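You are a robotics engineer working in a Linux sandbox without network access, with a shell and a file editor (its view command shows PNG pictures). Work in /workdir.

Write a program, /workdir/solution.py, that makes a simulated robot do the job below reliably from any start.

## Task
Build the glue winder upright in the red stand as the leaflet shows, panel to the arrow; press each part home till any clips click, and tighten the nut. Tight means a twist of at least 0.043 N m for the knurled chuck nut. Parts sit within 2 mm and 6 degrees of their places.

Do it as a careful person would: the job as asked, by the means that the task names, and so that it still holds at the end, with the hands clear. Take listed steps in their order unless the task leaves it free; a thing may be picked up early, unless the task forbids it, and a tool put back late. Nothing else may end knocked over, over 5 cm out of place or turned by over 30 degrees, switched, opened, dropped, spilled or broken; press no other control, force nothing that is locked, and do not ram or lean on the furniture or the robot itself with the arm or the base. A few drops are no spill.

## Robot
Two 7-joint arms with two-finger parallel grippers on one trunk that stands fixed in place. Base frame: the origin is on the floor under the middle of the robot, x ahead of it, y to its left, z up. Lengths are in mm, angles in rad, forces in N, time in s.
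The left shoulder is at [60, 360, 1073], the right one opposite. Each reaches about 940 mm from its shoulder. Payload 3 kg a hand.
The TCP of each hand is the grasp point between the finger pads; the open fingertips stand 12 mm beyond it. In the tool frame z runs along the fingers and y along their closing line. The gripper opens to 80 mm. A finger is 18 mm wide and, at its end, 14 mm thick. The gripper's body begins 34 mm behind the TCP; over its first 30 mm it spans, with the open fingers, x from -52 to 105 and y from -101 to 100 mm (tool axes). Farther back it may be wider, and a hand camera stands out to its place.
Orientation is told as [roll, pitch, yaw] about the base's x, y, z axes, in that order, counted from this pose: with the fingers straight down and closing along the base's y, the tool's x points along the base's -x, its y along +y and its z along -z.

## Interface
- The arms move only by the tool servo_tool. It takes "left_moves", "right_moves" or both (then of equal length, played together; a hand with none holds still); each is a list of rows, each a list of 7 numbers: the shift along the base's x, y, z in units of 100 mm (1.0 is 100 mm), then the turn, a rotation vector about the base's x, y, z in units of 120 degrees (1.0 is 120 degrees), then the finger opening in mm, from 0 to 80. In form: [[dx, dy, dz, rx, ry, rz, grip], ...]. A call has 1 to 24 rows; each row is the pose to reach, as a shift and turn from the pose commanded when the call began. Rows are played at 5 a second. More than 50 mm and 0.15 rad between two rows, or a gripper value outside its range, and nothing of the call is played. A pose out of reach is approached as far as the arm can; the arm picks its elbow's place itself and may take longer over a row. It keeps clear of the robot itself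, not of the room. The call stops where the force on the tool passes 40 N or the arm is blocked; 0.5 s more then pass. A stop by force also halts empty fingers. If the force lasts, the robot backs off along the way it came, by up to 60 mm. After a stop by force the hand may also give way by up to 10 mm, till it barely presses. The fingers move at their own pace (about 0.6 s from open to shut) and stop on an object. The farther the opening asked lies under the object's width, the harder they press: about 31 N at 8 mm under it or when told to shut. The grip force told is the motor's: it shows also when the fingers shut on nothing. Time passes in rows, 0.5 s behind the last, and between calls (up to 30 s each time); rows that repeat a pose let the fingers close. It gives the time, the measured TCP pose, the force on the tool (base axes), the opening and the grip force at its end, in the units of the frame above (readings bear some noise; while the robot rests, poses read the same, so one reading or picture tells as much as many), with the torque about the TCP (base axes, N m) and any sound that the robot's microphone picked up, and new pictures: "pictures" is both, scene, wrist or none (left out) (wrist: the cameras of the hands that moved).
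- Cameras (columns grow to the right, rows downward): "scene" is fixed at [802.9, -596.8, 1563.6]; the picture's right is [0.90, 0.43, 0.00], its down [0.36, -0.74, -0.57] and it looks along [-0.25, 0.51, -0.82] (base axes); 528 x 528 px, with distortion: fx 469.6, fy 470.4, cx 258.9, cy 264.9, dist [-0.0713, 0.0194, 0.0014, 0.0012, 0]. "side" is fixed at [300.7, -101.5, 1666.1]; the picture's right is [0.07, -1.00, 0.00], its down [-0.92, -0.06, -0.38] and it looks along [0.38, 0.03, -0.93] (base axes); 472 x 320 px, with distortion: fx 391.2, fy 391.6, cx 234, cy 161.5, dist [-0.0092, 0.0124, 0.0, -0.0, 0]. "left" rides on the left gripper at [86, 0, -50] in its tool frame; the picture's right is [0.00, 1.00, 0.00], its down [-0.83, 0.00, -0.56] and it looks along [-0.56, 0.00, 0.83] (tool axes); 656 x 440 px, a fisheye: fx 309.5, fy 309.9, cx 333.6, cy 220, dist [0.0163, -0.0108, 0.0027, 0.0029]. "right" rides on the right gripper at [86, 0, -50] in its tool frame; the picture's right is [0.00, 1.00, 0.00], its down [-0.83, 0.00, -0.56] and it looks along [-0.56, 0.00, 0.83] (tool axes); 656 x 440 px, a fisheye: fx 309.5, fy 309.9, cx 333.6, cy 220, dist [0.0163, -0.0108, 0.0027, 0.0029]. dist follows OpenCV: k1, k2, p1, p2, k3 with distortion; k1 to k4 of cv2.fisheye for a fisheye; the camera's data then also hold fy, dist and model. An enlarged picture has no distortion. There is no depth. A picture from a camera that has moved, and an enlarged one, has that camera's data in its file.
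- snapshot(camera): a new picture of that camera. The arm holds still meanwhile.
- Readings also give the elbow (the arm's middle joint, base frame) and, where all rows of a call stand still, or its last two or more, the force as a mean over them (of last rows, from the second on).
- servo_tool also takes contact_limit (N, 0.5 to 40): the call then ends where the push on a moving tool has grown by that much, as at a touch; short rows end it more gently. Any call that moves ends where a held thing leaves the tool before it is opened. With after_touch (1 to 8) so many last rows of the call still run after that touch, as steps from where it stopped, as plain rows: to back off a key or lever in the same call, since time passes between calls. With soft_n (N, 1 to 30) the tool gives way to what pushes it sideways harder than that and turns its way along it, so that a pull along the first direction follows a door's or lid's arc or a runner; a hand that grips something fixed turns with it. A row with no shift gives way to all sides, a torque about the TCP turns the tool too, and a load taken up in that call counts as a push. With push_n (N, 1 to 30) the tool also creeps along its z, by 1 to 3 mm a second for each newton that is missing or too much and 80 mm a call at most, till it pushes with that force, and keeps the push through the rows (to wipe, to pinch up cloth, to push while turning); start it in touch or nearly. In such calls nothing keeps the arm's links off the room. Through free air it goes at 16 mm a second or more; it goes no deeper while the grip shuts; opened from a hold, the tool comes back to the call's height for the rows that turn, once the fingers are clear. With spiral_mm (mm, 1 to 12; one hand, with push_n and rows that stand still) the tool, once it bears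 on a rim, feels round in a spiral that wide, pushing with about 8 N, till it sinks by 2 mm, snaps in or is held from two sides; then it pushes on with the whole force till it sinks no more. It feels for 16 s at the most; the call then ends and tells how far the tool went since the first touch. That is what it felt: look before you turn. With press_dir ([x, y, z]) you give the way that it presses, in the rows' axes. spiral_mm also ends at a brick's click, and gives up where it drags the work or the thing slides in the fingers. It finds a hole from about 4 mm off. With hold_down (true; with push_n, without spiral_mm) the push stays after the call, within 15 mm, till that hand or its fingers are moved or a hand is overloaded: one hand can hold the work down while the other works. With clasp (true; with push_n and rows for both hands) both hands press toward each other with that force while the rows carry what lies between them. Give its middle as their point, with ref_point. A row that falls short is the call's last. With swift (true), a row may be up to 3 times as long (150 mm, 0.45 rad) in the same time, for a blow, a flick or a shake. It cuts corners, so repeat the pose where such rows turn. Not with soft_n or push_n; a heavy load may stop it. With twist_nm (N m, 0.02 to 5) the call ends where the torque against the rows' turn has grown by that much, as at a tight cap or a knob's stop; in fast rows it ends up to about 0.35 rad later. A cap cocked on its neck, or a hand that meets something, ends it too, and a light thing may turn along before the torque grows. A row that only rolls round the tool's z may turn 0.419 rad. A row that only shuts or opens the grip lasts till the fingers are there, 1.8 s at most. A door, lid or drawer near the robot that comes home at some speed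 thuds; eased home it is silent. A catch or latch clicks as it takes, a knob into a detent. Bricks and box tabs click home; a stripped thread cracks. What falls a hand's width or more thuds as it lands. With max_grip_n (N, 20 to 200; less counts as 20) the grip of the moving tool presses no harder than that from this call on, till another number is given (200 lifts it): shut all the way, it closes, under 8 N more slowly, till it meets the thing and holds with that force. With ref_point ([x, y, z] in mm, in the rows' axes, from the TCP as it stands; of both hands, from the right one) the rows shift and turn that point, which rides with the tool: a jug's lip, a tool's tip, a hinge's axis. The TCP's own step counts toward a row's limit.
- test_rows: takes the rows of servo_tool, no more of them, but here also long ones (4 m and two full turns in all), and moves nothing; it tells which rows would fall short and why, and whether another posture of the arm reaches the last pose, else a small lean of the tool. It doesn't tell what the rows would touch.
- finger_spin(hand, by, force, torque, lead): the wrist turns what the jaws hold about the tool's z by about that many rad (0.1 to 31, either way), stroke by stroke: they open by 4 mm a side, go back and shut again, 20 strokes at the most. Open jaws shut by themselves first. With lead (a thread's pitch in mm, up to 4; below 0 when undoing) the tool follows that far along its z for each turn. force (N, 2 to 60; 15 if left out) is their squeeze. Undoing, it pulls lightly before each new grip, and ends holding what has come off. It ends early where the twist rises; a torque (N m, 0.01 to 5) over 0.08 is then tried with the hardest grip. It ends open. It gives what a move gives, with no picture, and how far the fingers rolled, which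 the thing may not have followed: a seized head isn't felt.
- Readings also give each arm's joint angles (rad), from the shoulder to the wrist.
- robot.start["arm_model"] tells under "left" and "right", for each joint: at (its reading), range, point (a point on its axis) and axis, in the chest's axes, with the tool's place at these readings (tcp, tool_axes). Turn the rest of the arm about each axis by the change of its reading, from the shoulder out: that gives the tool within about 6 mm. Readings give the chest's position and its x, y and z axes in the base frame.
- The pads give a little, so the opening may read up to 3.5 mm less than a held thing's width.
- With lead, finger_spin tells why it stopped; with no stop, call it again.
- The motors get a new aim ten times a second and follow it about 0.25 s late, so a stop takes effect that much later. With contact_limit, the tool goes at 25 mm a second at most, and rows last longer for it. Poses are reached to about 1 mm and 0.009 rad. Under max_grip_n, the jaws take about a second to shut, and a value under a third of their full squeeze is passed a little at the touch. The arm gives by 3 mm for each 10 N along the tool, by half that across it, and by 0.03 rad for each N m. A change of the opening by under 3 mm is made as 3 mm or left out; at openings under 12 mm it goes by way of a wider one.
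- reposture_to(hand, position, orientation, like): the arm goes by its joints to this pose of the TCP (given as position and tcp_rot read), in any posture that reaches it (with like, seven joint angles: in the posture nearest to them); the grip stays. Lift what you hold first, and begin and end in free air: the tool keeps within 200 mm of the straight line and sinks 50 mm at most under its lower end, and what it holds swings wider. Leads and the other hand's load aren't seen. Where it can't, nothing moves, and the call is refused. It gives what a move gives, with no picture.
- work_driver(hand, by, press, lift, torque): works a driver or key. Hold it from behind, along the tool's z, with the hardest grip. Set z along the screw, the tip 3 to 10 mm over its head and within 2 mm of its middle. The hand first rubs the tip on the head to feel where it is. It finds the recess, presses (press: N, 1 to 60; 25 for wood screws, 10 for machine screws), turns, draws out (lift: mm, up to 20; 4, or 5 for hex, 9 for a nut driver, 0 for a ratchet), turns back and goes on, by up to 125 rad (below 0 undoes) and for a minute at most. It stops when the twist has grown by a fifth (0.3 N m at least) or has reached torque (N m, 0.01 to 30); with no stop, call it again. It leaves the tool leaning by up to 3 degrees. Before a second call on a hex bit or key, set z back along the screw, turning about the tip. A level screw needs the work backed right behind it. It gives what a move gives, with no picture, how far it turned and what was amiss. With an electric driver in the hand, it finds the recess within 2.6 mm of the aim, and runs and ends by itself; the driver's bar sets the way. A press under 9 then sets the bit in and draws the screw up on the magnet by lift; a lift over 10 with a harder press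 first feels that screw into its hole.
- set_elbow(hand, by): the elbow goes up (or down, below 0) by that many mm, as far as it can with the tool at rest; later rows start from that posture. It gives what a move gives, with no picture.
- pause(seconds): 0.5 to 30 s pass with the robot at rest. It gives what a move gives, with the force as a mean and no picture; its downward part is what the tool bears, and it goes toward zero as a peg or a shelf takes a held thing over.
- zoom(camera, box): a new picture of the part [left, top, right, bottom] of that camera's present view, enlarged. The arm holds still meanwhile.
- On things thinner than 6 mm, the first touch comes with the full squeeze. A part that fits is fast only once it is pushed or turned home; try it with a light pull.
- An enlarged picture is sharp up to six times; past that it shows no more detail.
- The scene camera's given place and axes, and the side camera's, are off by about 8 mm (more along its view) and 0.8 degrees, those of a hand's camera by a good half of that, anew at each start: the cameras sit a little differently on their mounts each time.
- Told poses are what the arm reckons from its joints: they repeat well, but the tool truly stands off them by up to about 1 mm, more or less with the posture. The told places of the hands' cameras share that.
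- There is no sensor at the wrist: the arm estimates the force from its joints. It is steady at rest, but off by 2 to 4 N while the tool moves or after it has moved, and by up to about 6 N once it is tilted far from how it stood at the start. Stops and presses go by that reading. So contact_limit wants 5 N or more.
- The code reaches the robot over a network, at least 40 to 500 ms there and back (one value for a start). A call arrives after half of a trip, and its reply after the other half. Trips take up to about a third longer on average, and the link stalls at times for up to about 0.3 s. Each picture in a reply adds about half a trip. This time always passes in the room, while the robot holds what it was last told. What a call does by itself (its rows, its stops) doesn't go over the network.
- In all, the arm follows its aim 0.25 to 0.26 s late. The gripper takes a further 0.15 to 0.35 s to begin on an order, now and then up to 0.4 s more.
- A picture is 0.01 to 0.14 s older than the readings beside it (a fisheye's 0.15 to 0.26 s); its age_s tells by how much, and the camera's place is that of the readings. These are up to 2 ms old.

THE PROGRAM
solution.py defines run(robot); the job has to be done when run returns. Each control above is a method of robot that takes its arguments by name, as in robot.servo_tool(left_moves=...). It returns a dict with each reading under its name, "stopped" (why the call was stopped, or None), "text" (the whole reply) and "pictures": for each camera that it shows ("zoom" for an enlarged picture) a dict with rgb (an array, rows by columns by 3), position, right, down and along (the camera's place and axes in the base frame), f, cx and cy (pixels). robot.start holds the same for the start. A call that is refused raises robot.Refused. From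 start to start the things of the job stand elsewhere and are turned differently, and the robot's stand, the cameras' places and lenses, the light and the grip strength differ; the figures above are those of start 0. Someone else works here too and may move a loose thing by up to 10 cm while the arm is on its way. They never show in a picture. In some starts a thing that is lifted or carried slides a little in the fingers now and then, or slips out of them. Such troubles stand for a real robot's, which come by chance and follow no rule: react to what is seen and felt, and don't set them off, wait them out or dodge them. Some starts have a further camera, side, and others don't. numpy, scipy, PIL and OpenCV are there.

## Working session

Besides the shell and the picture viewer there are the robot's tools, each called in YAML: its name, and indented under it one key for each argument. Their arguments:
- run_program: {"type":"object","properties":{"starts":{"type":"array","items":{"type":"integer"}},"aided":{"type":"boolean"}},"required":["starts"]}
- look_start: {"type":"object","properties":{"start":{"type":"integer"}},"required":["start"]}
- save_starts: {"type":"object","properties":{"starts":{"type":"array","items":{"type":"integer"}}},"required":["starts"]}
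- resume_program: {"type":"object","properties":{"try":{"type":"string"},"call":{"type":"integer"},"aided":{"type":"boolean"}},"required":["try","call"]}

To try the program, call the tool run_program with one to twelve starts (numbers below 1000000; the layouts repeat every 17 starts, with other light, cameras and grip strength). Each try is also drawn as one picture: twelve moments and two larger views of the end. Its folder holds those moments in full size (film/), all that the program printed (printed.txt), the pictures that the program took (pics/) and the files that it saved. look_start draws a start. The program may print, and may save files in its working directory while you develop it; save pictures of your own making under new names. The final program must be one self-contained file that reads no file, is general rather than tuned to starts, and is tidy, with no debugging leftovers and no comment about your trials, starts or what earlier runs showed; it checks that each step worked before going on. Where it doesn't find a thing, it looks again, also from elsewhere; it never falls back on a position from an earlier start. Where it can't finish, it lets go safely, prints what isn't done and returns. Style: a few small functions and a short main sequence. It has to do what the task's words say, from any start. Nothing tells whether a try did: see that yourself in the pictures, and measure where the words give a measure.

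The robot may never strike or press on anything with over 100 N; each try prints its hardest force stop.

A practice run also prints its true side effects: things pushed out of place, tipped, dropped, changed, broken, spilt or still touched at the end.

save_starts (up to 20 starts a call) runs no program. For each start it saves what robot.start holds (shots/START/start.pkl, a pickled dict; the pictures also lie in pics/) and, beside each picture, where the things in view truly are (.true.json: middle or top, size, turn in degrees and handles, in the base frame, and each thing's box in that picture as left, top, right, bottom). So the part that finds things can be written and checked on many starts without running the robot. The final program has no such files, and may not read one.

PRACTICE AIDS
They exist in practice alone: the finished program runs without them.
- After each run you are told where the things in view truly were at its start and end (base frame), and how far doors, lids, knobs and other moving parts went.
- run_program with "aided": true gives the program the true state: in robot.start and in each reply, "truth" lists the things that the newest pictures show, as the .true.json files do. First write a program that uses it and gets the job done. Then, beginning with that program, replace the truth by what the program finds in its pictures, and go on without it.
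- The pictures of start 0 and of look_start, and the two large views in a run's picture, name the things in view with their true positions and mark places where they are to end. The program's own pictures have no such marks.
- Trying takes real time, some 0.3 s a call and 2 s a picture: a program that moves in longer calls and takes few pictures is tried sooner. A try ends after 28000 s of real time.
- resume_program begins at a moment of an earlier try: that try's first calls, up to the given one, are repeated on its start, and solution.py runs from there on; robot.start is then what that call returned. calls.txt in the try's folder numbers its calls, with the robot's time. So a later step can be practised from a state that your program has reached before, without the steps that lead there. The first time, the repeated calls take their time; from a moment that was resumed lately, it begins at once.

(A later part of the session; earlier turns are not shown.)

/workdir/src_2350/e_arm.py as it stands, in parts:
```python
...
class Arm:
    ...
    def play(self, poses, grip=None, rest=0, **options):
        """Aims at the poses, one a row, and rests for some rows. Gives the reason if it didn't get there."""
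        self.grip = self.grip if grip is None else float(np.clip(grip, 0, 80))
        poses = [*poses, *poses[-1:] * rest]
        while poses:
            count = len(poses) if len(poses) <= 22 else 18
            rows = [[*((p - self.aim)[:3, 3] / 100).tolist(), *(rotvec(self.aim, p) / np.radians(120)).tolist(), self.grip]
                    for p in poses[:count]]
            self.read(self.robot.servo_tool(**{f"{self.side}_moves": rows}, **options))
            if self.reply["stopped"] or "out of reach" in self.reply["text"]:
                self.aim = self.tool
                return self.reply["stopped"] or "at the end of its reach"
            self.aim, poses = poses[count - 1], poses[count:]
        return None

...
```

run_program:
  starts: [101,102,103,104,105,106]

```text
start 101: the program ran to its end; ended at 1414 s after 702 calls; force stops 0; side effects: none; picture: runs/047_start101/film.png
truly, at the start (base frame, mm): tail piece middle [457.0, -382.0, 747.0], turned 154.0 degrees; blue contact board middle [462.0, -250.0, 754.0], turned -90.0 degrees; round cell middle [545.0, -321.0, 757.0], turned -130.0 degrees; green control board middle [590.0, -180.0, 754.0], turned -90.0 degrees; drive motor middle [658.0, -207.0, 756.0], turned -105.0 degrees; gearbox middle [444.0, -325.0, 761.0], turned 117.0 degrees; ball bearing middle [478.0, -499.0, 755.0], turned -89.0 degrees; collet middle [509.0, -418.0, 746.0], turned -125.0 degrees; winding rod middle [672.0, -497.0, 792.0], turned -89.0 degrees; cell sleeve middle [549.0, -109.0, 750.0], turned -36.0 degrees; motor mount middle [643.0, -152.0, 752.0], turned 39.0 degrees; tool housing middle [640.0, -515.0, 758.0], turned -3.0 degrees; nose piece middle [479.0, -569.0,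 756.0], turned -89.0 degrees; chuck body middle [443.0, -583.0, 748.0], turned -135.0 degrees; knurled chuck nut middle [398.0, -517.0, 748.0], turned 8.0 degrees; grey parts board middle [576.0, -533.0, 754.0], turned -89.0 degrees
truly, at the end (base frame, mm): tail piece middle [575.0, -365.0, 761.0], turned 89.0 degrees; blue contact board middle [575.0, -365.0, 763.0], turned 89.0 degrees; round cell middle [575.0, -366.0, 782.0], turned -152.0 degrees; green control board middle [575.0, -365.0, 800.0], turned 89.0 degrees; drive motor middle [575.0, -365.0, 819.0], turned -88.0 degrees; gearbox middle [575.0, -365.0, 845.0], turned 90.0 degrees; ball bearing middle [575.0, -366.0, 844.0], turned -89.0 degrees; collet middle [575.0, -365.0, 875.0], turned -124.0 degrees; winding rod middle [575.0, -366.0, 916.0], turned -40.0 degrees; cell sleeve middle [575.0, -365.0, 785.0], turned -91.0 degrees; motor mount middle [575.0, -365.0, 809.0], turned 89.0 degrees; tool housing middle [575.0, -365.0, 807.0], turned -91.0 degrees; nose piece middle [575.0, -365.0, 853.0], turned -91.0 degrees; chuck body middle [575.0, -365.0, 868.0], turned 140.0 degrees; knurled chuck nut middle [575.0, -365.0, 877.0], turned 5.0 degrees; grey parts board middle [576.0, -533.0, 754.0], turned -89.0 degrees
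The glue winder is built and its nut is tight.

start 102: the program ran to its end; ended at 1801 s after 900 calls; force stops 0; side effects: none; picture: runs/047_start102/film.png
truly, at the start (base frame, mm): tail piece middle [647.0, 50.0, 752.0], turned -79.0 degrees; blue contact board middle [506.0, -57.0, 754.0], turned -43.0 degrees; round cell middle [392.0, -25.0, 748.0], turned -52.0 degrees; green control board middle [541.0, 85.0, 754.0], turned -43.0 degrees; drive motor middle [582.0, -88.0, 751.0], turned -93.0 degrees; gearbox middle [595.0, -139.0, 761.0], turned -68.0 degrees; ball bearing middle [666.0, -225.0, 755.0], turned -45.0 degrees; winding rod middle [804.0, -88.0, 792.0], turned -45.0 degrees; cell sleeve middle [511.0, -163.0, 750.0], turned -99.0 degrees; motor mount middle [666.0, 112.0, 751.0], turned 6.0 degrees; tool housing middle [763.0, -18.0, 756.0], turned -158.0 degrees; nose piece middle [716.0, -274.0, 756.0], turned -45.0 degrees; chuck body middle [786.0, -365.0, 746.0], turned 10.0 degrees; knurled chuck nut middle [628.0, -275.0, 748.0], turned -78.0 degrees; grey parts board middle [547.0, 39.0, 746.0], turned -43.0 degrees; leaflet middle [843.0, 135.0, 873.0], turned -41.0 degrees
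truly, at the end (base frame, mm): tail piece middle [665.0, -63.0, 761.0], turned -46.0 degrees; blue contact board middle [665.0, -63.0, 763.0], turned -46.0 degrees; round cell middle [664.0, -63.0, 782.0], turned -61.0 degrees; green control board middle [665.0, -64.0, 800.0], turned -47.0 degrees; drive motor middle [665.0, -63.0, 819.0], turned -49.0 degrees; gearbox middle [665.0, -63.0, 845.0], turned -50.0 degrees; ball bearing middle [665.0, -63.0, 844.0], turned -81.0 degrees; winding rod middle [665.0, -62.0, 916.0], turned -50.0 degrees; cell sleeve middle [665.0, -63.0, 785.0], turned 134.0 degrees; motor mount middle [665.0, -63.0, 809.0], turned 134.0 degrees; tool housing middle [665.0, -63.0, 807.0], turned -46.0 degrees; nose piece middle [665.0, -63.0, 853.0], turned -46.0 degrees; chuck body middle [665.0, -63.0, 868.0], turned -129.0 degrees; knurled chuck nut middle [665.0, -63.0, 877.0], turned 110.0 degrees; door lever middle [714.0, 731.0, 1021.0], turned to -0.0 degrees (shut 0.0, open 40.0)
truly, parts that move: door lever turns from 0 (shut) to 40 (open) degrees: -0 at the start, -0 to -0 on the way, -0 at the end
At 615 s: the right arm was stopped in row 5 (right hand): the held thing left the tool; the commanded pose is now the measured one.
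At 902 s: the housing is the wrong way round.
At 1646 s: the rod doesn't stay upright.
At 1774 s: the rod doesn't stay upright.
The glue winder is built and its nut is tight.

start 103: the program ran to its end; ended at 1602 s after 700 calls; force stops 0; side effects: none; picture: runs/047_start103/film.png
truly, at the start (base frame, mm): tail piece middle [670.0, 6.0, 747.0], turned 102.0 degrees; blue contact board middle [433.0, -62.0, 754.0], turned -45.0 degrees; round cell middle [594.0, 131.0, 757.0], turned 142.0 degrees; green control board middle [474.0, 78.0, 754.0], turned -45.0 degrees; drive motor middle [565.0, -134.0, 751.0], turned -22.0 degrees; gearbox middle [478.0, -109.0, 761.0], turned -44.0 degrees; ball bearing middle [586.0, -212.0, 755.0], turned -46.0 degrees; collet middle [491.0, -149.0, 746.0], turned -90.0 degrees; winding rod middle [726.0, -77.0, 792.0], turned -46.0 degrees; cell sleeve middle [600.0, 55.0, 755.0], turned 46.0 degrees; motor mount middle [419.0, -134.0, 747.0], turned 114.0 degrees; tool housing middle [687.0, -137.0, 758.0], turned -136.0 degrees; nose piece middle [635.0, -262.0, 756.0], turned -46.0 degrees; chuck body middle [515.0, -135.0, 746.0], turned -129.0 degrees; knurled chuck nut middle [528.0, -251.0, 748.0], turned -159.0 degrees; leaflet middle [787.0, 145.0, 873.0], turned -48.0 degrees
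truly, at the end (base frame, mm): tail piece middle [594.0, -64.0, 761.0], turned 134.0 degrees; blue contact board middle [594.0, -64.0, 763.0], turned -45.0 degrees; round cell middle [594.0, -64.0, 782.0], turned 105.0 degrees; green control board middle [594.0, -64.0, 800.0], turned -46.0 degrees; drive motor middle [594.0, -64.0, 819.0], turned -43.0 degrees; gearbox middle [594.0, -64.0, 845.0], turned -46.0 degrees; ball bearing middle [594.0, -63.0, 844.0], turned 40.0 degrees; collet middle [594.0, -63.0, 875.0], turned -124.0 degrees; winding rod middle [593.0, -63.0, 916.0], turned -44.0 degrees; cell sleeve middle [594.0, -64.0, 785.0], turned 134.0 degrees; motor mount middle [594.0, -64.0, 809.0], turned -46.0 degrees; tool housing middle [594.0, -64.0, 807.0], turned -46.0 degrees; nose piece middle [594.0, -64.0, 853.0], turned -46.0 degrees; chuck body middle [594.0, -64.0, 868.0], turned -34.0 degrees; knurled chuck nut middle [594.0, -64.0, 877.0], turned -55.0 degrees
truly, parts that move: door turns from 0 (shut) to 100 (open) degrees: 0 at the start, 0 to 0 on the way, 0 at the end
At 806 s: something is in the way of the right hand.
The glue winder is built and its nut is tight.

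start 104: the program ran to its end; ended at 1413 s after 723 calls; force stops 0; side effects: none; picture: runs/047_start104/film.png
truly, at the start (base frame, mm): tail piece middle [637.0, -7.0, 749.0], turned -12.0 degrees; blue contact board middle [410.0, -74.0, 754.0], turned -46.0 degrees; round cell middle [348.0, 51.0, 757.0], turned -119.0 degrees; green control board middle [453.0, 65.0, 754.0], turned -46.0 degrees; drive motor middle [445.0, -184.0, 751.0], turned 72.0 degrees; gearbox middle [557.0, -29.0, 761.0], turned -1.0 degrees; ball bearing middle [595.0, -225.0, 755.0], turned -45.0 degrees; collet middle [580.0, -122.0, 746.0], turned 132.0 degrees; winding rod middle [733.0, -88.0, 792.0], turned -45.0 degrees; cell sleeve middle [524.0, -132.0, 750.0], turned -30.0 degrees; motor mount middle [550.0, 94.0, 752.0], turned 77.0 degrees; tool housing middle [827.0, -85.0, 753.0], turned 39.0 degrees; nose piece middle [645.0, -274.0, 756.0], turned -45.0 degrees; chuck body middle [518.0, -258.0, 746.0], turned -143.0 degrees; knurled chuck nut middle [457.0, -136.0, 748.0], turned 91.0 degrees; leaflet middle [785.0, 153.0, 873.0], turned -45.0 degrees
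truly, at the end (base frame, mm): tail piece middle [594.0, -63.0, 761.0], turned -46.0 degrees; blue contact board middle [594.0, -64.0, 763.0], turned -47.0 degrees; round cell middle [594.0, -63.0, 782.0], turned -107.0 degrees; green control board middle [594.0, -64.0, 800.0], turned -46.0 degrees; drive motor middle [594.0, -64.0, 819.0], turned -46.0 degrees; gearbox middle [594.0, -63.0, 845.0], turned -46.0 degrees; ball bearing middle [594.0, -63.0, 844.0], turned 39.0 degrees; collet middle [594.0, -62.0, 875.0], turned 100.0 degrees; winding rod middle [594.0, -62.0, 916.0], turned -59.0 degrees; cell sleeve middle [594.0, -63.0, 785.0], turned -46.0 degrees; motor mount middle [594.0, -63.0, 809.0], turned 134.0 degrees; tool housing middle [594.0, -63.0, 807.0], turned -46.0 degrees; nose piece middle [594.0, -63.0, 853.0], turned -46.0 degrees; chuck body middle [594.0, -63.0, 868.0], turned -125.0 degrees; knurled chuck nut middle [594.0, -63.0, 877.0], turned -52.0 degrees; door lever middle [644.0, 731.0, 1021.0], turned to -0.0 degrees (shut 0.0, open 40.0)
truly, parts that move: door lever turns from 0 (shut) to 40 (open) degrees: -0 at the start, -0 to -0 on the way, -0 at the end
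At 413 s: the left arm was stopped in row 5 (left hand): the held thing left the tool; the commanded pose is now the measured one.
The glue winder is built and its nut is tight.

start 105: the program ran to its end; ended at 1449 s after 678 calls; force stops 0; side effects: none; picture: runs/047_start105/film.png
truly, at the start (base frame, mm): tail piece middle [623.0, 192.0, 747.0], turned 74.0 degrees; blue contact board middle [433.0, 8.0, 754.0], turned -45.0 degrees; round cell middle [594.0, -248.0, 757.0], turned 26.0 degrees; green control board middle [474.0, 148.0, 754.0], turned -45.0 degrees; drive motor middle [455.0, 205.0, 751.0], turned 24.0 degrees; gearbox middle [357.0, 135.0, 761.0], turned -142.0 degrees; ball bearing middle [595.0, -154.0, 755.0], turned -45.0 degrees; collet middle [360.0, -42.0, 746.0], turned 24.0 degrees; winding rod middle [733.0, -17.0, 792.0], turned -45.0 degrees; cell sleeve middle [513.0, 4.0, 750.0], turned -36.0 degrees; motor mount middle [394.0, -71.0, 747.0], turned -41.0 degrees; tool housing middle [508.0, -63.0, 753.0], turned -56.0 degrees; nose piece middle [645.0, -204.0, 756.0], turned -45.0 degrees; chuck body middle [478.0, -157.0, 746.0], turned 120.0 degrees; knurled chuck nut middle [876.0, -24.0, 748.0], turned 10.0 degrees; grey parts board middle [689.0, -110.0, 754.0], turned -45.0 degrees
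truly, at the end (base frame, mm): tail piece middle [594.0, 7.0, 761.0], turned 135.0 degrees; blue contact board middle [594.0, 7.0, 763.0], turned -45.0 degrees; round cell middle [594.0, 6.0, 782.0], turned 6.0 degrees; green control board middle [594.0, 7.0, 800.0], turned -45.0 degrees; drive motor middle [594.0, 7.0, 819.0], turned -45.0 degrees; gearbox middle [594.0, 7.0, 845.0], turned -45.0 degrees; ball bearing middle [594.0, 7.0, 844.0], turned 65.0 degrees; collet middle [594.0, 7.0, 875.0], turned 13.0 degrees; winding rod middle [595.0, 4.0, 916.0], turned -30.0 degrees; cell sleeve middle [594.0, 7.0, 785.0], turned 135.0 degrees; motor mount middle [594.0, 7.0, 809.0], turned -45.0 degrees; tool housing middle [594.0, 7.0, 807.0], turned -45.0 degrees; nose piece middle [594.0, 7.0, 853.0], turned -45.0 degrees; chuck body middle [594.0, 7.0, 868.0], turned -123.0 degrees; knurled chuck nut middle [594.0, 7.0, 880.0], turned 170.0 degrees; door lever middle [644.0, 801.0, 1021.0], turned to -0.0 degrees (shut 0.0, open 40.0)
truly, parts that move: door lever turns from 0 (shut) to 40 (open) degrees: -0 at the start, -0 to -0 on the way, -0 at the end
At 667 s: something is in the way of the left hand.
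At 1214 s: the right hand doesn't get clear.
At 1266 s: the nut isn't tight.
At 1290 s: the nut isn't tight.
At 1315 s: the nut isn't tight.
At 1340 s: the nut isn't tight.
At 1365 s: the nut isn't tight.
At 1390 s: the nut isn't tight.
At 1414 s: the nut isn't tight.
At 1437 s: the nut isn't tight.
Stopped: the nut isn't tight. Not done: tighten the nut, set the rod upright.

start 106: the program ran to its end; ended at 1618 s after 835 calls; force stops 0; side effects: none; picture: runs/047_start106/film.png
truly, at the start (base frame, mm): tail piece middle [394.0, 8.0, 747.0], turned 162.0 degrees; blue contact board middle [503.0, 9.0, 754.0], turned -45.0 degrees; round cell middle [539.0, -87.0, 757.0], turned 138.0 degrees; green control board middle [544.0, 149.0, 754.0], turned -45.0 degrees; drive motor middle [592.0, 10.0, 751.0], turned -135.0 degrees; gearbox middle [711.0, 92.0, 761.0], turned -143.0 degrees; ball bearing middle [664.0, -167.0, 755.0], turned -46.0 degrees; collet middle [797.0, -77.0, 751.0], turned 147.0 degrees; winding rod middle [804.0, -33.0, 792.0], turned -46.0 degrees; cell sleeve middle [507.0, 211.0, 750.0], turned 73.0 degrees; motor mount middle [690.0, 207.0, 747.0], turned -162.0 degrees; tool housing middle [830.0, -217.0, 753.0], turned -51.0 degrees; nose piece middle [712.0, -217.0, 756.0], turned -46.0 degrees; chuck body middle [551.0, -123.0, 746.0], turned 98.0 degrees; knurled chuck nut middle [599.0, -51.0, 748.0], turned 11.0 degrees; grey parts board middle [548.0, 103.0, 746.0], turned -45.0 degrees
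truly, at the end (base frame, mm): tail piece middle [665.0, 7.0, 761.0], turned 134.0 degrees; blue contact board middle [665.0, 7.0, 763.0], turned -46.0 degrees; round cell middle [665.0, 8.0, 782.0], turned 90.0 degrees; green control board middle [665.0, 7.0, 800.0], turned -46.0 degrees; drive motor middle [665.0, 7.0, 819.0], turned -46.0 degrees; gearbox middle [665.0, 7.0, 845.0], turned -44.0 degrees; ball bearing middle [665.0, 8.0, 844.0], turned -84.0 degrees; winding rod middle [666.0, 9.0, 916.0], turned -46.0 degrees; cell sleeve middle [665.0, 7.0, 785.0], turned 134.0 degrees; motor mount middle [665.0, 7.0, 809.0], turned 134.0 degrees; tool housing middle [665.0, 7.0, 807.0], turned -46.0 degrees; nose piece middle [665.0, 7.0, 853.0], turned -46.0 degrees; chuck body middle [665.0, 8.0, 868.0], turned -122.0 degrees; knurled chuck nut middle [665.0, 8.0, 877.0], turned 11.0 degrees; door lever middle [714.0, 802.0, 1021.0], turned to -0.0 degrees (shut 0.0, open 40.0)
truly, parts that move: door lever turns from 0 (shut) to 40 (open) degrees: -0 at the start, -0 to -0 on the way, -0 at the end
At 1383 s: the rod doesn't stay upright.
At 1521 s: the rod doesn't stay upright.
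The glue winder is built and its nut is tight.
```

```bash
cd /workdir; awk '$2>1150 && $2<1292' runs/047_start105/calls.txt | paste -sd' ' | sed 's/servo_tool/s/g; s/ s / /g' | cut -c1-1500; ls runs/047_start105 runs/047_start105/film; ls runs/047_start105/pics | sort -n | tail -4; cat runs/047_start105/pics/$(ls runs/047_start105/pics | sort -n | grep json | tail -1) | head -c 700
```

```text
540 1151.1 s 541 1153.9 s 542 1155.2 s 543 1156.8 s 544 1158.8 s 545 1163.7 s 546 1168.5 s 547 1172.9 s 548 1173.2 zoom 549 1173.6 zoom 550 1179.6 s 551 1179.9 zoom 552 1180.3 zoom 553 1185.6 s 554 1188.6 s 555 1193.5 s 556 1198.0 s 557 1199.4 s 558 1199.6 zoom 559 1200.1 zoom 560 1204.7 s 561 1205.9 s 562 1207.1 s 563 1208.2 s 564 1209.5 s 565 1211.1 s 566 1214.1 s 567 1215.3 s 568 1216.2 s 569 1217.6 s 570 1219.2 s 571 1222.9 s 572 1226.1 s 573 1226.4 zoom 574 1231.1 s 575 1231.4 zoom 576 1231.8 zoom 577 1234.7 zoom 578 1235.0 zoom 579 1242.6 s 580 1244.4 s 581 1248.8 s 582 1249.0 zoom 583 1249.4 zoom 584 1254.8 s 585 1257.6 s 586 1258.7 s 587 1260.9 s 588 1265.5 s 589 1267.0 s 590 1268.2 s 591 1269.3 s 592 1270.3 s 593 1273.5 s 594 1273.8 zoom 595 1274.2 zoom 596 1279.8 s 597 1282.5 s 598 1283.7 s 599 1285.8 s 600 1290.5 s 601 1291.8 s
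runs/047_start105:
calls.txt
film
film.png
pics
printed.txt
solution.py

runs/047_start105/film:
00_0s.png
01_43s.png
02_84s.png
03_129s.png
04_244s.png
05_341s.png
06_523s.png
07_722s.png
08_949s.png
09_1114s.png
10_1304s.png
11_1449s.png
722_zoom.json
722_zoom.png
723_zoom.json
723_zoom.png
{"position": [534.9, -210.1, 974.6], "right": [-0.9649, 0.2626, 0.0018], "down": [0.1857, 0.6777, 0.7115], "along": [0.1855, 0.6869, -0.7027], "f": 1846.9, "cx": 315.1, "cy": -405.3, "age_s": 0.212}
```

View /workdir/runs/047_start105/film.png

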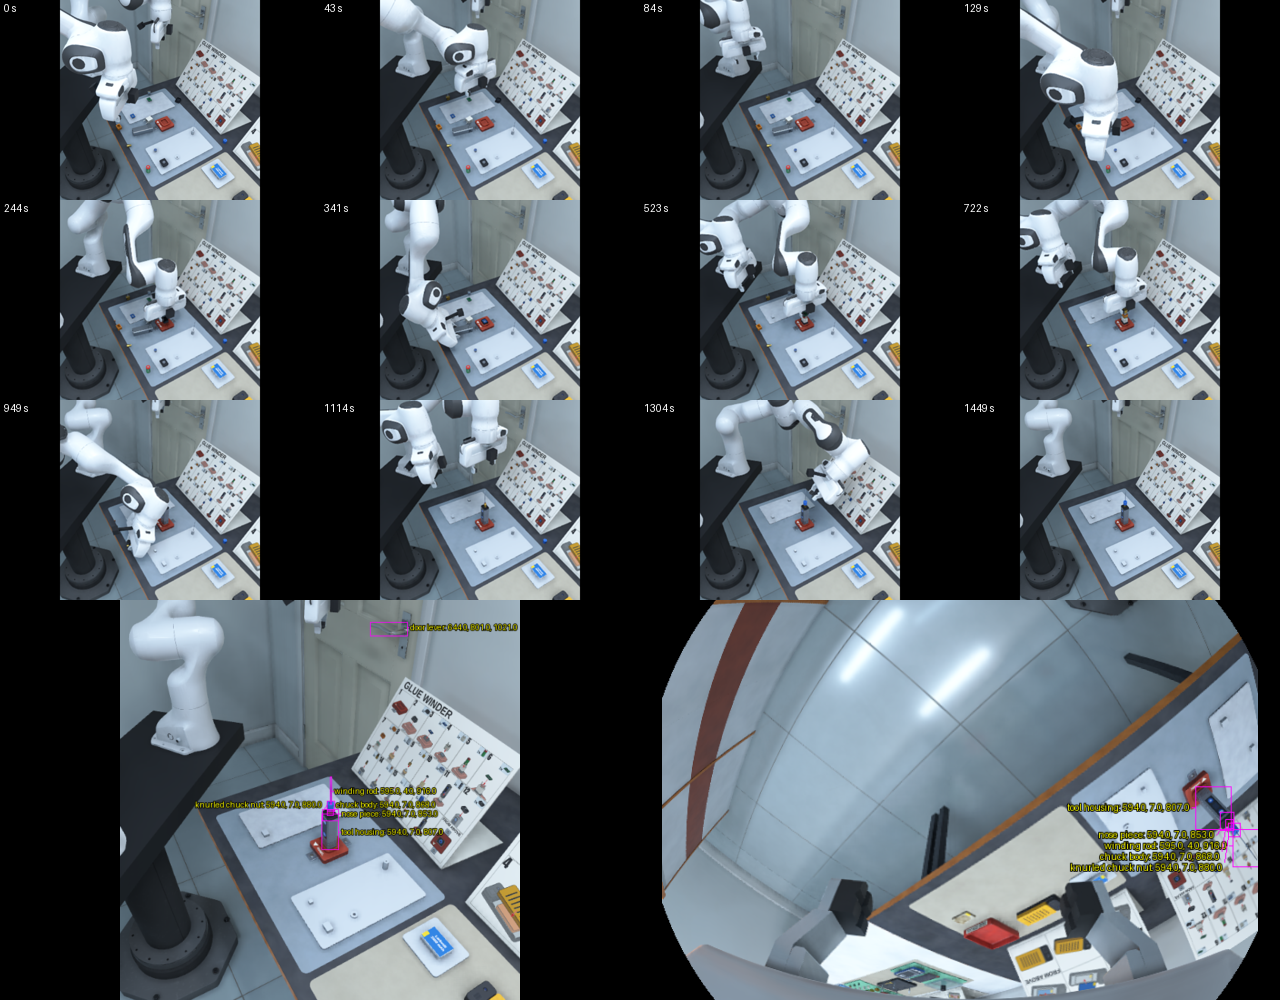

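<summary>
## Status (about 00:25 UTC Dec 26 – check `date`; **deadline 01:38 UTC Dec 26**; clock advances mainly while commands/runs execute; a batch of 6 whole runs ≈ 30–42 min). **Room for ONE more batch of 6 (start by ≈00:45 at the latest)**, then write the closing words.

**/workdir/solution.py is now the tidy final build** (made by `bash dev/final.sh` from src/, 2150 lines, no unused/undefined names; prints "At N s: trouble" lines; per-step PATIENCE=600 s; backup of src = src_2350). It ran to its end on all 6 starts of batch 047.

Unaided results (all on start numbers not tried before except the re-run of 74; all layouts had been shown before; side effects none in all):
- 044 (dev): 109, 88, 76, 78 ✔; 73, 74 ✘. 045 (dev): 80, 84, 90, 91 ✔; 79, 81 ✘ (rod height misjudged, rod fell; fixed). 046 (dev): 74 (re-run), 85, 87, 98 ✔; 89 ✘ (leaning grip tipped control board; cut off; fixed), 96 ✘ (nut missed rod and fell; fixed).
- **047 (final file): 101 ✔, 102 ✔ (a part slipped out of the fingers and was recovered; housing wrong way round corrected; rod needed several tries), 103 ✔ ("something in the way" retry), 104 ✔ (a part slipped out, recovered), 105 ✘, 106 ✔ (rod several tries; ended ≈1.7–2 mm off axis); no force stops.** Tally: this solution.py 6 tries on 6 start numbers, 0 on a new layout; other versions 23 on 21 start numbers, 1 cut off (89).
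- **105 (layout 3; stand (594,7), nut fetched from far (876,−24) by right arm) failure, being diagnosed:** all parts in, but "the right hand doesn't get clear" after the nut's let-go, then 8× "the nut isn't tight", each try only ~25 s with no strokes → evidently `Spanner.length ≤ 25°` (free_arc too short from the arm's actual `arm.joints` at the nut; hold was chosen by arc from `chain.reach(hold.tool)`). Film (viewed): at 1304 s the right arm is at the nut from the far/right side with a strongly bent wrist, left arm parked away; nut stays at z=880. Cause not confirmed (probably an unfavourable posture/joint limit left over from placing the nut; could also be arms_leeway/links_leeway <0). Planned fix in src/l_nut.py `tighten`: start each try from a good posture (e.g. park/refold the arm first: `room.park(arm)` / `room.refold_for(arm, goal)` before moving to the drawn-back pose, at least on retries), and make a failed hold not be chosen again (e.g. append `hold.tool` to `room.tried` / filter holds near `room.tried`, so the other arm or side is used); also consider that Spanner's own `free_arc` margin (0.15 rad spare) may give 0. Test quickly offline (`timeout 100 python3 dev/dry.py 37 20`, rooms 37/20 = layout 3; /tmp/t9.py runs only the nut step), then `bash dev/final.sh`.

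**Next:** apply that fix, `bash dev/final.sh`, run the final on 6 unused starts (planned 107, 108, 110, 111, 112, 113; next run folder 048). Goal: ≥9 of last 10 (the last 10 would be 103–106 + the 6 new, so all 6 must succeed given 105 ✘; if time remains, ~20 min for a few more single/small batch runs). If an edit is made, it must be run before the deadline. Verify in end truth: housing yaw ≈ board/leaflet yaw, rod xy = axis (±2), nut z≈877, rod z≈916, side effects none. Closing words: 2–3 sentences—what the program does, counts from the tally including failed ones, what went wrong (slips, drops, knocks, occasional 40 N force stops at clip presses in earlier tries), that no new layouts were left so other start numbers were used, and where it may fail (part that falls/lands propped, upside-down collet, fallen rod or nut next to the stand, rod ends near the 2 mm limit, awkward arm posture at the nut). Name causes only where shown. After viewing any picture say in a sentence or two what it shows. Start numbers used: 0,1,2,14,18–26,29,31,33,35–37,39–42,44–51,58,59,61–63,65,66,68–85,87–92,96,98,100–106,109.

```bash
cd /workdir; cat src/l_nut.py; cat src/f_room.py
```

```text
# ---------------------------------------------------------------- the nut and the rod

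PITCH, THREAD = 0.75, 1080  # mm a turn, and degrees from the thread's start to its end
DRAWN_BACK = shift(z=-45)


def picture_upright(room, *names):
    """Takes these parts to stand straight up in their seats, wherever they leaned last."""
    for part in map(PARTS.get, names):
        room.things[part.name].pose = pose(apply(room.things[part.base].pose, part.seat * Z))


def holds_in_place(room, part):
    """The ways to take hold of a part in the build that are within reach, the cheapest first."""
    planner = Planner(room, part)
    for planner.spare in (SPARE_AT_EASE, SPARE_AT_LEAST):
        holds = [*itertools.islice((hold for hold in planner.holds_at(planner.at, SQUARE) if all(
            planner.reaches(hold.arm, tool, shift(z=25)) for tool in (hold.tool, hold.tool @ DRAWN_BACK))), 12)]
        if holds:
            return holds
    raise Trouble(f"no hand gets at the {part.name}")


class Spanner:
    """A hand that turns the nut stroke by stroke, with a grip too light to strip the thread."""

    def __init__(self, room, hold, joints, turned=0.0):
        nut = room.things["nut"].pose
        self.arm, self.opening, self.point, self.tool = hold.arm, hold.grasp.opening + 1, nut[:3, 3], nut @ inverse(hold.load)
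        self.now, self.turned, self.lag = 0.0, turned, np.zeros(3)
        back, ahead = (self.free_arc(room, joints, way) for way in (1, -1))
        self.length = min(back + ahead, 120)
        self.first = (back - ahead + self.length) / 2

    def free_arc(self, room, joints, way):
        """How many degrees the hand can go round the nut, one way."""
        dots = room.dots(without=room.built)
        for degrees in range(0, 127, 7):
            there = about(self.point, turn(Z, way * (degrees + 7))) @ self.tool
            joints = self.arm.chain.solve(there, joints, 0.15)
            if joints is None or min(room.links_leeway(self.arm, joints, dots), room.arms_leeway(self.arm, joints).min(),
                                     gap(HAND, there, dots) - 10) < 0:
                break
        return degrees

    def at(self, degrees, push=0.0):
        """The aim for the hand at that angle round the nut, which it follows down the thread."""
        down = push + PITCH * min(self.turned, THREAD) / 360
        return pose(-self.lag - down * Z) @ about(self.point, turn(Z, degrees)) @ self.tool

    def swing(self, to, push=0.0):
        self.arm.go([self.at(each, push) for each in np.linspace(self.now, to, int(abs(to - self.now) / 7.6) + 2)[1:]], rest=1)
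        self.now = to

    def stroke(self):
        """Turns the nut on from a new grip. Tells whether it is fast: then its corners slip past the pads and part them."""
        self.swing(self.first)
        self.lag = (self.arm.tool - self.arm.aim)[:3, 3]
        self.arm.go([self.at(self.first)], 0, rest=2, max_grip_n=20)
        widths, steps = [self.arm.width], 1 if self.turned + self.length < THREAD - 60 else int(np.ceil(self.length / 15))
        for to in self.first - self.length * np.arange(1, steps + 1) / steps:
            self.turned += self.now - to
            self.swing(to, push=1)
            widths.append(self.arm.width)
            note('   turned %.0f'%self.turned,widths,(self.arm.tool-self.arm.aim)[:3,3]-self.lag,self.arm.force)
            slipped = np.ptp(widths[1:]) > 0.6
            if slipped:
                break
        self.arm.set_grip(self.opening)
        return slipped

    def run_down(self):
        """Goes on till the nut has proved fast in two grips running, and tells whether it has."""
        slips = 0
        while slips < 2 and self.turned < 1.6 * THREAD and self.length > 25:
            slips = slips + 1 if self.stroke() else 0
        return slips == 2


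def tighten(room):
    """Comes at the nut from the side, past the rod, turns it till it is fast, and checks that it has gone all the way down."""
    part = PARTS["nut"]
    picture_upright(room, "collet", "rod", "nut")
    hold = max(holds_in_place(room, part), key=lambda hold: Spanner(room, hold, hold.arm.chain.reach(hold.tool)).length)
    arm, opening = hold.arm, hold.grasp.opening + 1
    room.move(arm, over(room, arm, hold.tool @ DRAWN_BACK, opening, 8), opening)
    watch(room, arm, room.things["nut"].middle)
    high = (misfit(room, arm, part) or (0, 0, 0))[1]
    room.park(room.other(arm))
    picture_upright(room, "nut")
    arm.go(path(arm.aim, room.things["nut"].pose @ inverse(hold.load), speed=6), contact_limit=10)
    spanner = Spanner(room, hold, arm.joints, turned=np.clip(-high / PITCH * 360, 0, THREAD) * (high < -0.8))
    note('  spanner',arm.side,label(hold.grasp),spanner.first,spanner.length,spanner.turned)
    fast = spanner.run_down()
    spanner.swing(0)
    arm.go(path(arm.aim, arm.aim @ DRAWN_BACK, speed=8))
    room.things["nut"].pose[2, 3] -= PITCH * THREAD / 360
    watch(room, arm, room.things["nut"].middle)
    if not fast or (misfit(room, arm, part) or (0, 0, 0))[1] > -1.4:
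        raise Trouble("the nut isn't tight")


def stand_rod(room):
    """The rod has play in the collet: takes it by its top, sets it upright and lets go, till it stays so."""
    part = PARTS["rod"]
    picture_upright(room, "collet", "rod")
    room.things["nut"].pose = pose(room.things["nut"].pose[:3, 3])
    hold = holds_in_place(room, part)[0]
    arm = hold.arm
    room.move(arm, over(room, arm, hold.tool, hold.grasp.opening, 10), hold.grasp.opening)
    watch(room, arm, room.things["rod"].middle)
    for _ in range(5):
        rod = room.things["rod"]
        if sight_in_build(room, arm, part, rod) < WELL_SEEN:
            raise Trouble("the rod doesn't show")
        note('  rod stands',six(rod.pose),apply(inverse(room.things["housing"].pose), rod.middle))
        aside = np.hypot(*apply(inverse(room.things["stand"].pose), rod.middle)[:2])
        if rod.pose[2, 2] > np.cos(np.radians(2)) and aside < 1.55:
            return
        grip(room, replace(hold, tool=rod.pose @ inverse(hold.load)))
        held = arm.held()
        if sight_in_build(room, arm, part, held) > WELL_SEEN:
            arm.load.pose = inverse(arm.tool) @ held.pose
        arm.home_in(tool_in_line(room, arm, part.base, height_over(room, arm, part.base)), within=0.3)
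        let_go(room, arm)
    raise Trouble("the rod doesn't stay upright")


# ---------------------------------------------------------------- moving about

TABLE_HEIGHT = 740.0  # a first guess, till the stand is found


def finger_boxes(narrowest, widest):
    """Boxes round the fingers between two openings, in the tool's axes."""
    boxes = np.array([[(-8.7, 0, -5), (8.7, 14.2, 10.3)], [(-6, 0, 10), (6, 14.2, 12.4)], [(-10.5, 8, -36), (10.5, 27, -5)]])
    boxes += np.array([[0, narrowest / 2, 0], [0, widest / 2, 0]])
    return np.r_[boxes, np.sort(boxes * (1, -1, 1), axis=1)]


def hand_boxes(opening, load=None):
    """Boxes round the fingers, the hand and what it holds, in the tool's axes."""
    held = [] if load is None else [[(each.min(axis=0), each.max(axis=0)) for each in np.array_split(
        load.dots[np.argsort(load.shape.skin[:, 2])], 4)]]
    return np.concatenate([finger_boxes(0, opening), HAND, *held])


def gap(boxes, tool, points):
    """The least gap between boxes on the tool and these points, up to 25 mm."""
    local, (low, high) = tool[:3, :3].T @ points.T - (tool[:3, 3] @ tool[:3, :3])[:, None], boxes.transpose(1, 2, 0)[..., None]
    local = local[:, None, np.all((local > low.min(axis=1) - 25) & (local < high.max(axis=1) + 25), axis=0)]
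    return np.maximum(low - local, local - high).max(axis=0).min(initial=25)


def lowest(boxes, tool):
    return tool[2, 3] + np.minimum(boxes[:, 0] * tool[2, :3], boxes[:, 1] * tool[2, :3]).sum(axis=1).min()


class Room:
    """The two arms and what is known of their surroundings."""

    def __init__(self, robot):
        self.arms, self.refusal = [Arm(robot, side) for side in ("left", "right")], robot.Refused
        self.things, self.built, self.table = {}, ["stand"], TABLE_HEIGHT
        self.misses, self.tried = {}, []  # where parts were sought in vain, and where the hands have gripped in this step

    def time(self):
        return max(arm.reply["t"] for arm in self.arms)

    def other(self, arm):
        return self.arms[arm is self.arms[0]]

    def nearest_arm(self, point):
        return min(self.arms, key=lambda arm: np.linalg.norm(arm.chain.points[0] - point))

    def loose(self):
        return [name for name in self.things if name in PARTS and name not in self.built]

    def lose(self, name):
        """Notes that a part isn't where it was thought to be."""
        self.misses.setdefault(name, []).append(self.things.pop(name).middle)

    def misses_at(self, part, point):
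        return sum(np.linalg.norm(point - miss) < 6 for miss in self.misses.get(part.name, ()))

    def screens(self):
        return [thing for name, thing in self.things.items() if name not in (*POSTS, "bolts")]

    def dots(self, without=()):
        return np.concatenate([np.zeros((0, 3))] + [t.dots for name, t in self.things.items() if name not in without])

    def floor(self, points, margin=0.0):
        """The height of the table or the board under each point, the boards taken wider by the margin."""
        boards = [np.abs(apply(inverse(self.things[name].pose), points)[..., :2]) < BOARD.high[:2] + margin for name in POSTS]
        return self.table + BOARD.high[2] * np.any(np.all(boards, axis=-1), axis=0)

    def on_table(self, point):
        x, y, _ = apply(inverse(self.things["stand"].pose), point)
        return -315 < x < 400 and -240 < y < 220

    def has_place_for(self, part, at):
        """Whether a part may be there: on the table, not in another thing and not where it was twice sought in vain."""
        thing = Thing(part.shape, at)
        others, (along, behind, _) = cKDTree(self.dots(without=POSTS)), apply(inverse(self.things["leaflet"].pose), thing.middle)
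        return (self.on_table(thing.middle) and (behind < 0 or abs(along) > LEAFLET.high[0])
                and -12 < thing.dots[:, 2].min() - self.table < 25
                and np.mean(others.query(thing.dots)[0] < 2) < 0.15 and self.misses_at(part, thing.middle) < 2)

    def links_leeway(self, arm, joints, dots):
        """How much more room than needed the arm's links have from the table and the things."""
        middles, radii = arm.chain.balls(joints)
        low = middles[:, 2] - radii < dots[:, 2].max(initial=self.table) + 15
        gaps = np.linalg.norm(middles[low, None] - dots[::3], axis=2) - radii[low, None]
        return min(np.min(middles[:, 2] - radii) - self.table - 15, gaps.min(initial=100) - 10)

    def arms_leeway(self, arm, joints):
        """How much more room than needed each piece of the arm has from each of the other one. None may pass over it."""
        other = self.other(arm)
        (mine, my_radii), (theirs, their_radii) = arm.chain.balls(joints, True), other.chain.balls(other.joints, True)
        apart = mine[:, None] - theirs
        return np.minimum(np.linalg.norm(apart, axis=2) - my_radii[:, None] - their_radii - 20,
                          np.linalg.norm(apart[..., :2], axis=2) - 80).ravel()

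    def follow(self, arm, joints, poses, dots):
        """The joint angles at the end of these poses, or None if the arm can't go through them."""
        def leeway():
            return np.r_[self.links_leeway(arm, joints, dots), self.arms_leeway(arm, joints)]

        wanted = np.minimum(leeway() - 3, -6)
        for tool in poses:
            joints = arm.chain.solve(tool, joints)
            if joints is None or np.any(leeway() < wanted):
                return None
        return joints

    def clear_ways(self, arm, start, goal, opening):
        """Paths to the goal on which the hand meets nothing: first those that keep wide of everything, and the lowest first."""
        def room_at(tool):
            return min(gap(boxes, tool, dots), lowest(boxes, tool) - self.table - 4)

        def is_clear(tool, margin):
            wide = [room + 0.2 * (np.linalg.norm((tool - end)[:2, 3]) + angle(tool, end)) for end, room in ends]
            return room_at(tool) >= (min(24, *wide) if margin is None else margin)

        boxes, dots, climb = hand_boxes(opening, arm.load), self.dots(), (goal - start)[2, 3]
        ends = [(end, room_at(end) - 0.5) for end in (start, goal)]
        narrow = min(12, *[room for _, room in ends])
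        roll = (swing_and_roll(goal)[3] - swing_and_roll(start)[3] + 180) % 360 - 180
        ways = [(0, 0), (25, 25), *[np.maximum((climb, -climb), 0) + more for more in (0, 30, 70, 120, 180)],
                *itertools.product((0, 50, 110), repeat=2)]
        for whole_turns, margin in ((0, None), (0, narrow), (0, narrow - 3), (-int(np.sign(roll)), narrow)):
            yield from itertools.islice((path(start, goal, rises, whole_turns) for rises in ways if all(
                is_clear(tool, margin) for tool in path(start, goal, rises, whole_turns, speed=12))), 3)

    def route(self, arm, start, joints, goal, opening):
        """The first clear way to the goal that the arm can go, and the joint angles at its end; or None."""
        for poses in self.clear_ways(arm, start, goal, opening):
            end = self.follow(arm, joints, poses, self.dots())
            if end is not None:
                return poses, end
        return None

    def try_move(self, arm, goal, grip=None, rest=7):
        """Moves the arm to the goal if there is a clear way, and tells whether there was one."""
        if distance(arm.aim, goal) < 3 and angle(arm.aim, goal) < 1 and grip in (None, arm.grip):
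            return True
        for _ in range(3):
            way = self.route(arm, arm.aim, arm.joints, goal, max(arm.width, arm.grip if grip is None else grip))
            if not way or not arm.play(way[0], grip, rest):
                return bool(way)
            if arm.reply["stopped"]:
                raise Trouble(f"the {arm.side} arm was {arm.reply['stopped']}")
        return False

    def lift_high(self, arm):
        """Lifts the hand high over the table, as well as the arm can in its posture. Tells whether it got there."""
        if any(self.try_move(arm, tool, rest=0) for tool in (arm.high_up(arm.aim, 400), arm.swung_up())):
            return True
        self.park(self.other(arm), refold=False)
        for _ in range(3):
            if arm.tool[2, 3] < self.table + 320 and self.arms_leeway(arm, arm.joints).min() > 30:
                arm.play(next(self.clear_ways(arm, arm.aim, arm.swung_up(), arm.width), []))
        return arm.tool[2, 3] > self.table + 280

    def refold_for(self, arm, goal):
        """Lifts the hand high and there folds the arm as the goal needs it. Tells whether that could be done."""
        top = goal if goal is arm.home else arm.high_up(goal, 620)
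        postures = (arm.chain.reach(goal, spare) for spare in (SPARE_AT_EASE, SPARE_AT_LEAST))
        way = next(filter(None, (self.route(arm, goal, joints, top, arm.width) for joints in postures if joints is not None)), None)
        if not way or not self.lift_high(arm):
            return False
        note('  refold',arm.side,arm.joints,way[1])
        arm.refold(top, way[1])
        return True

    def move(self, arm, goal, grip=None, rest=7):
        """Moves the arm to the goal, if need be with the other arm out of the way and in another posture."""
        if self.try_move(arm, goal, grip, rest):
            return
        self.park(self.other(arm))
        if not (self.try_move(arm, goal, grip, rest) or self.refold_for(arm, goal) and self.try_move(arm, goal, grip, rest)):
            raise Trouble(f"the {arm.side} arm finds no clear way")

    def park(self, arm, refold=True):
        if not self.try_move(arm, arm.home, rest=0) and refold:
            self.refold_for(arm, arm.home)

    def make_way_for(self, arm):
        other = self.other(arm)
        if not self.try_move(other, pose(70 * unit((other.aim - arm.aim)[:3, 3])) @ other.aim):
            self.park(other)

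    def hands(self):
        return [thing for arm in self.arms for thing in (*arm.fingers(), Thing(PALM, arm.tool))]

    def look(self, arm, point, radius, screens=()):
        return View(arm.zoom(point, radius), arm.tool, arm.mount, [*self.hands(), *screens])

    def go_to_see(self, arm, point, stations):
        """Brings the arm's camera to the first (azimuth, elevation, distance) from the point that it can reach."""
        boxes, dots = hand_boxes(80), self.dots()
        for azimuth, elevation, away in stations:
            tool = pose(point) @ turn(Z, azimuth) @ turn(Y, -max(35 - elevation, 0)) @ DOWNWARD
            tool[:3, 3] += apply(turn(Z, azimuth) @ turn(Y, elevation), -away * X) - tool[:3, :3] @ arm.mount[:3, 3]
            if gap(boxes, tool, dots) > 20 and lowest(boxes, tool) > self.table + 30:
                joints = arm.chain.reach(tool)
                if joints is not None and self.arms_leeway(arm, joints).min() > 12 and self.try_move(arm, tool, 80):
                    return True
        return False
```

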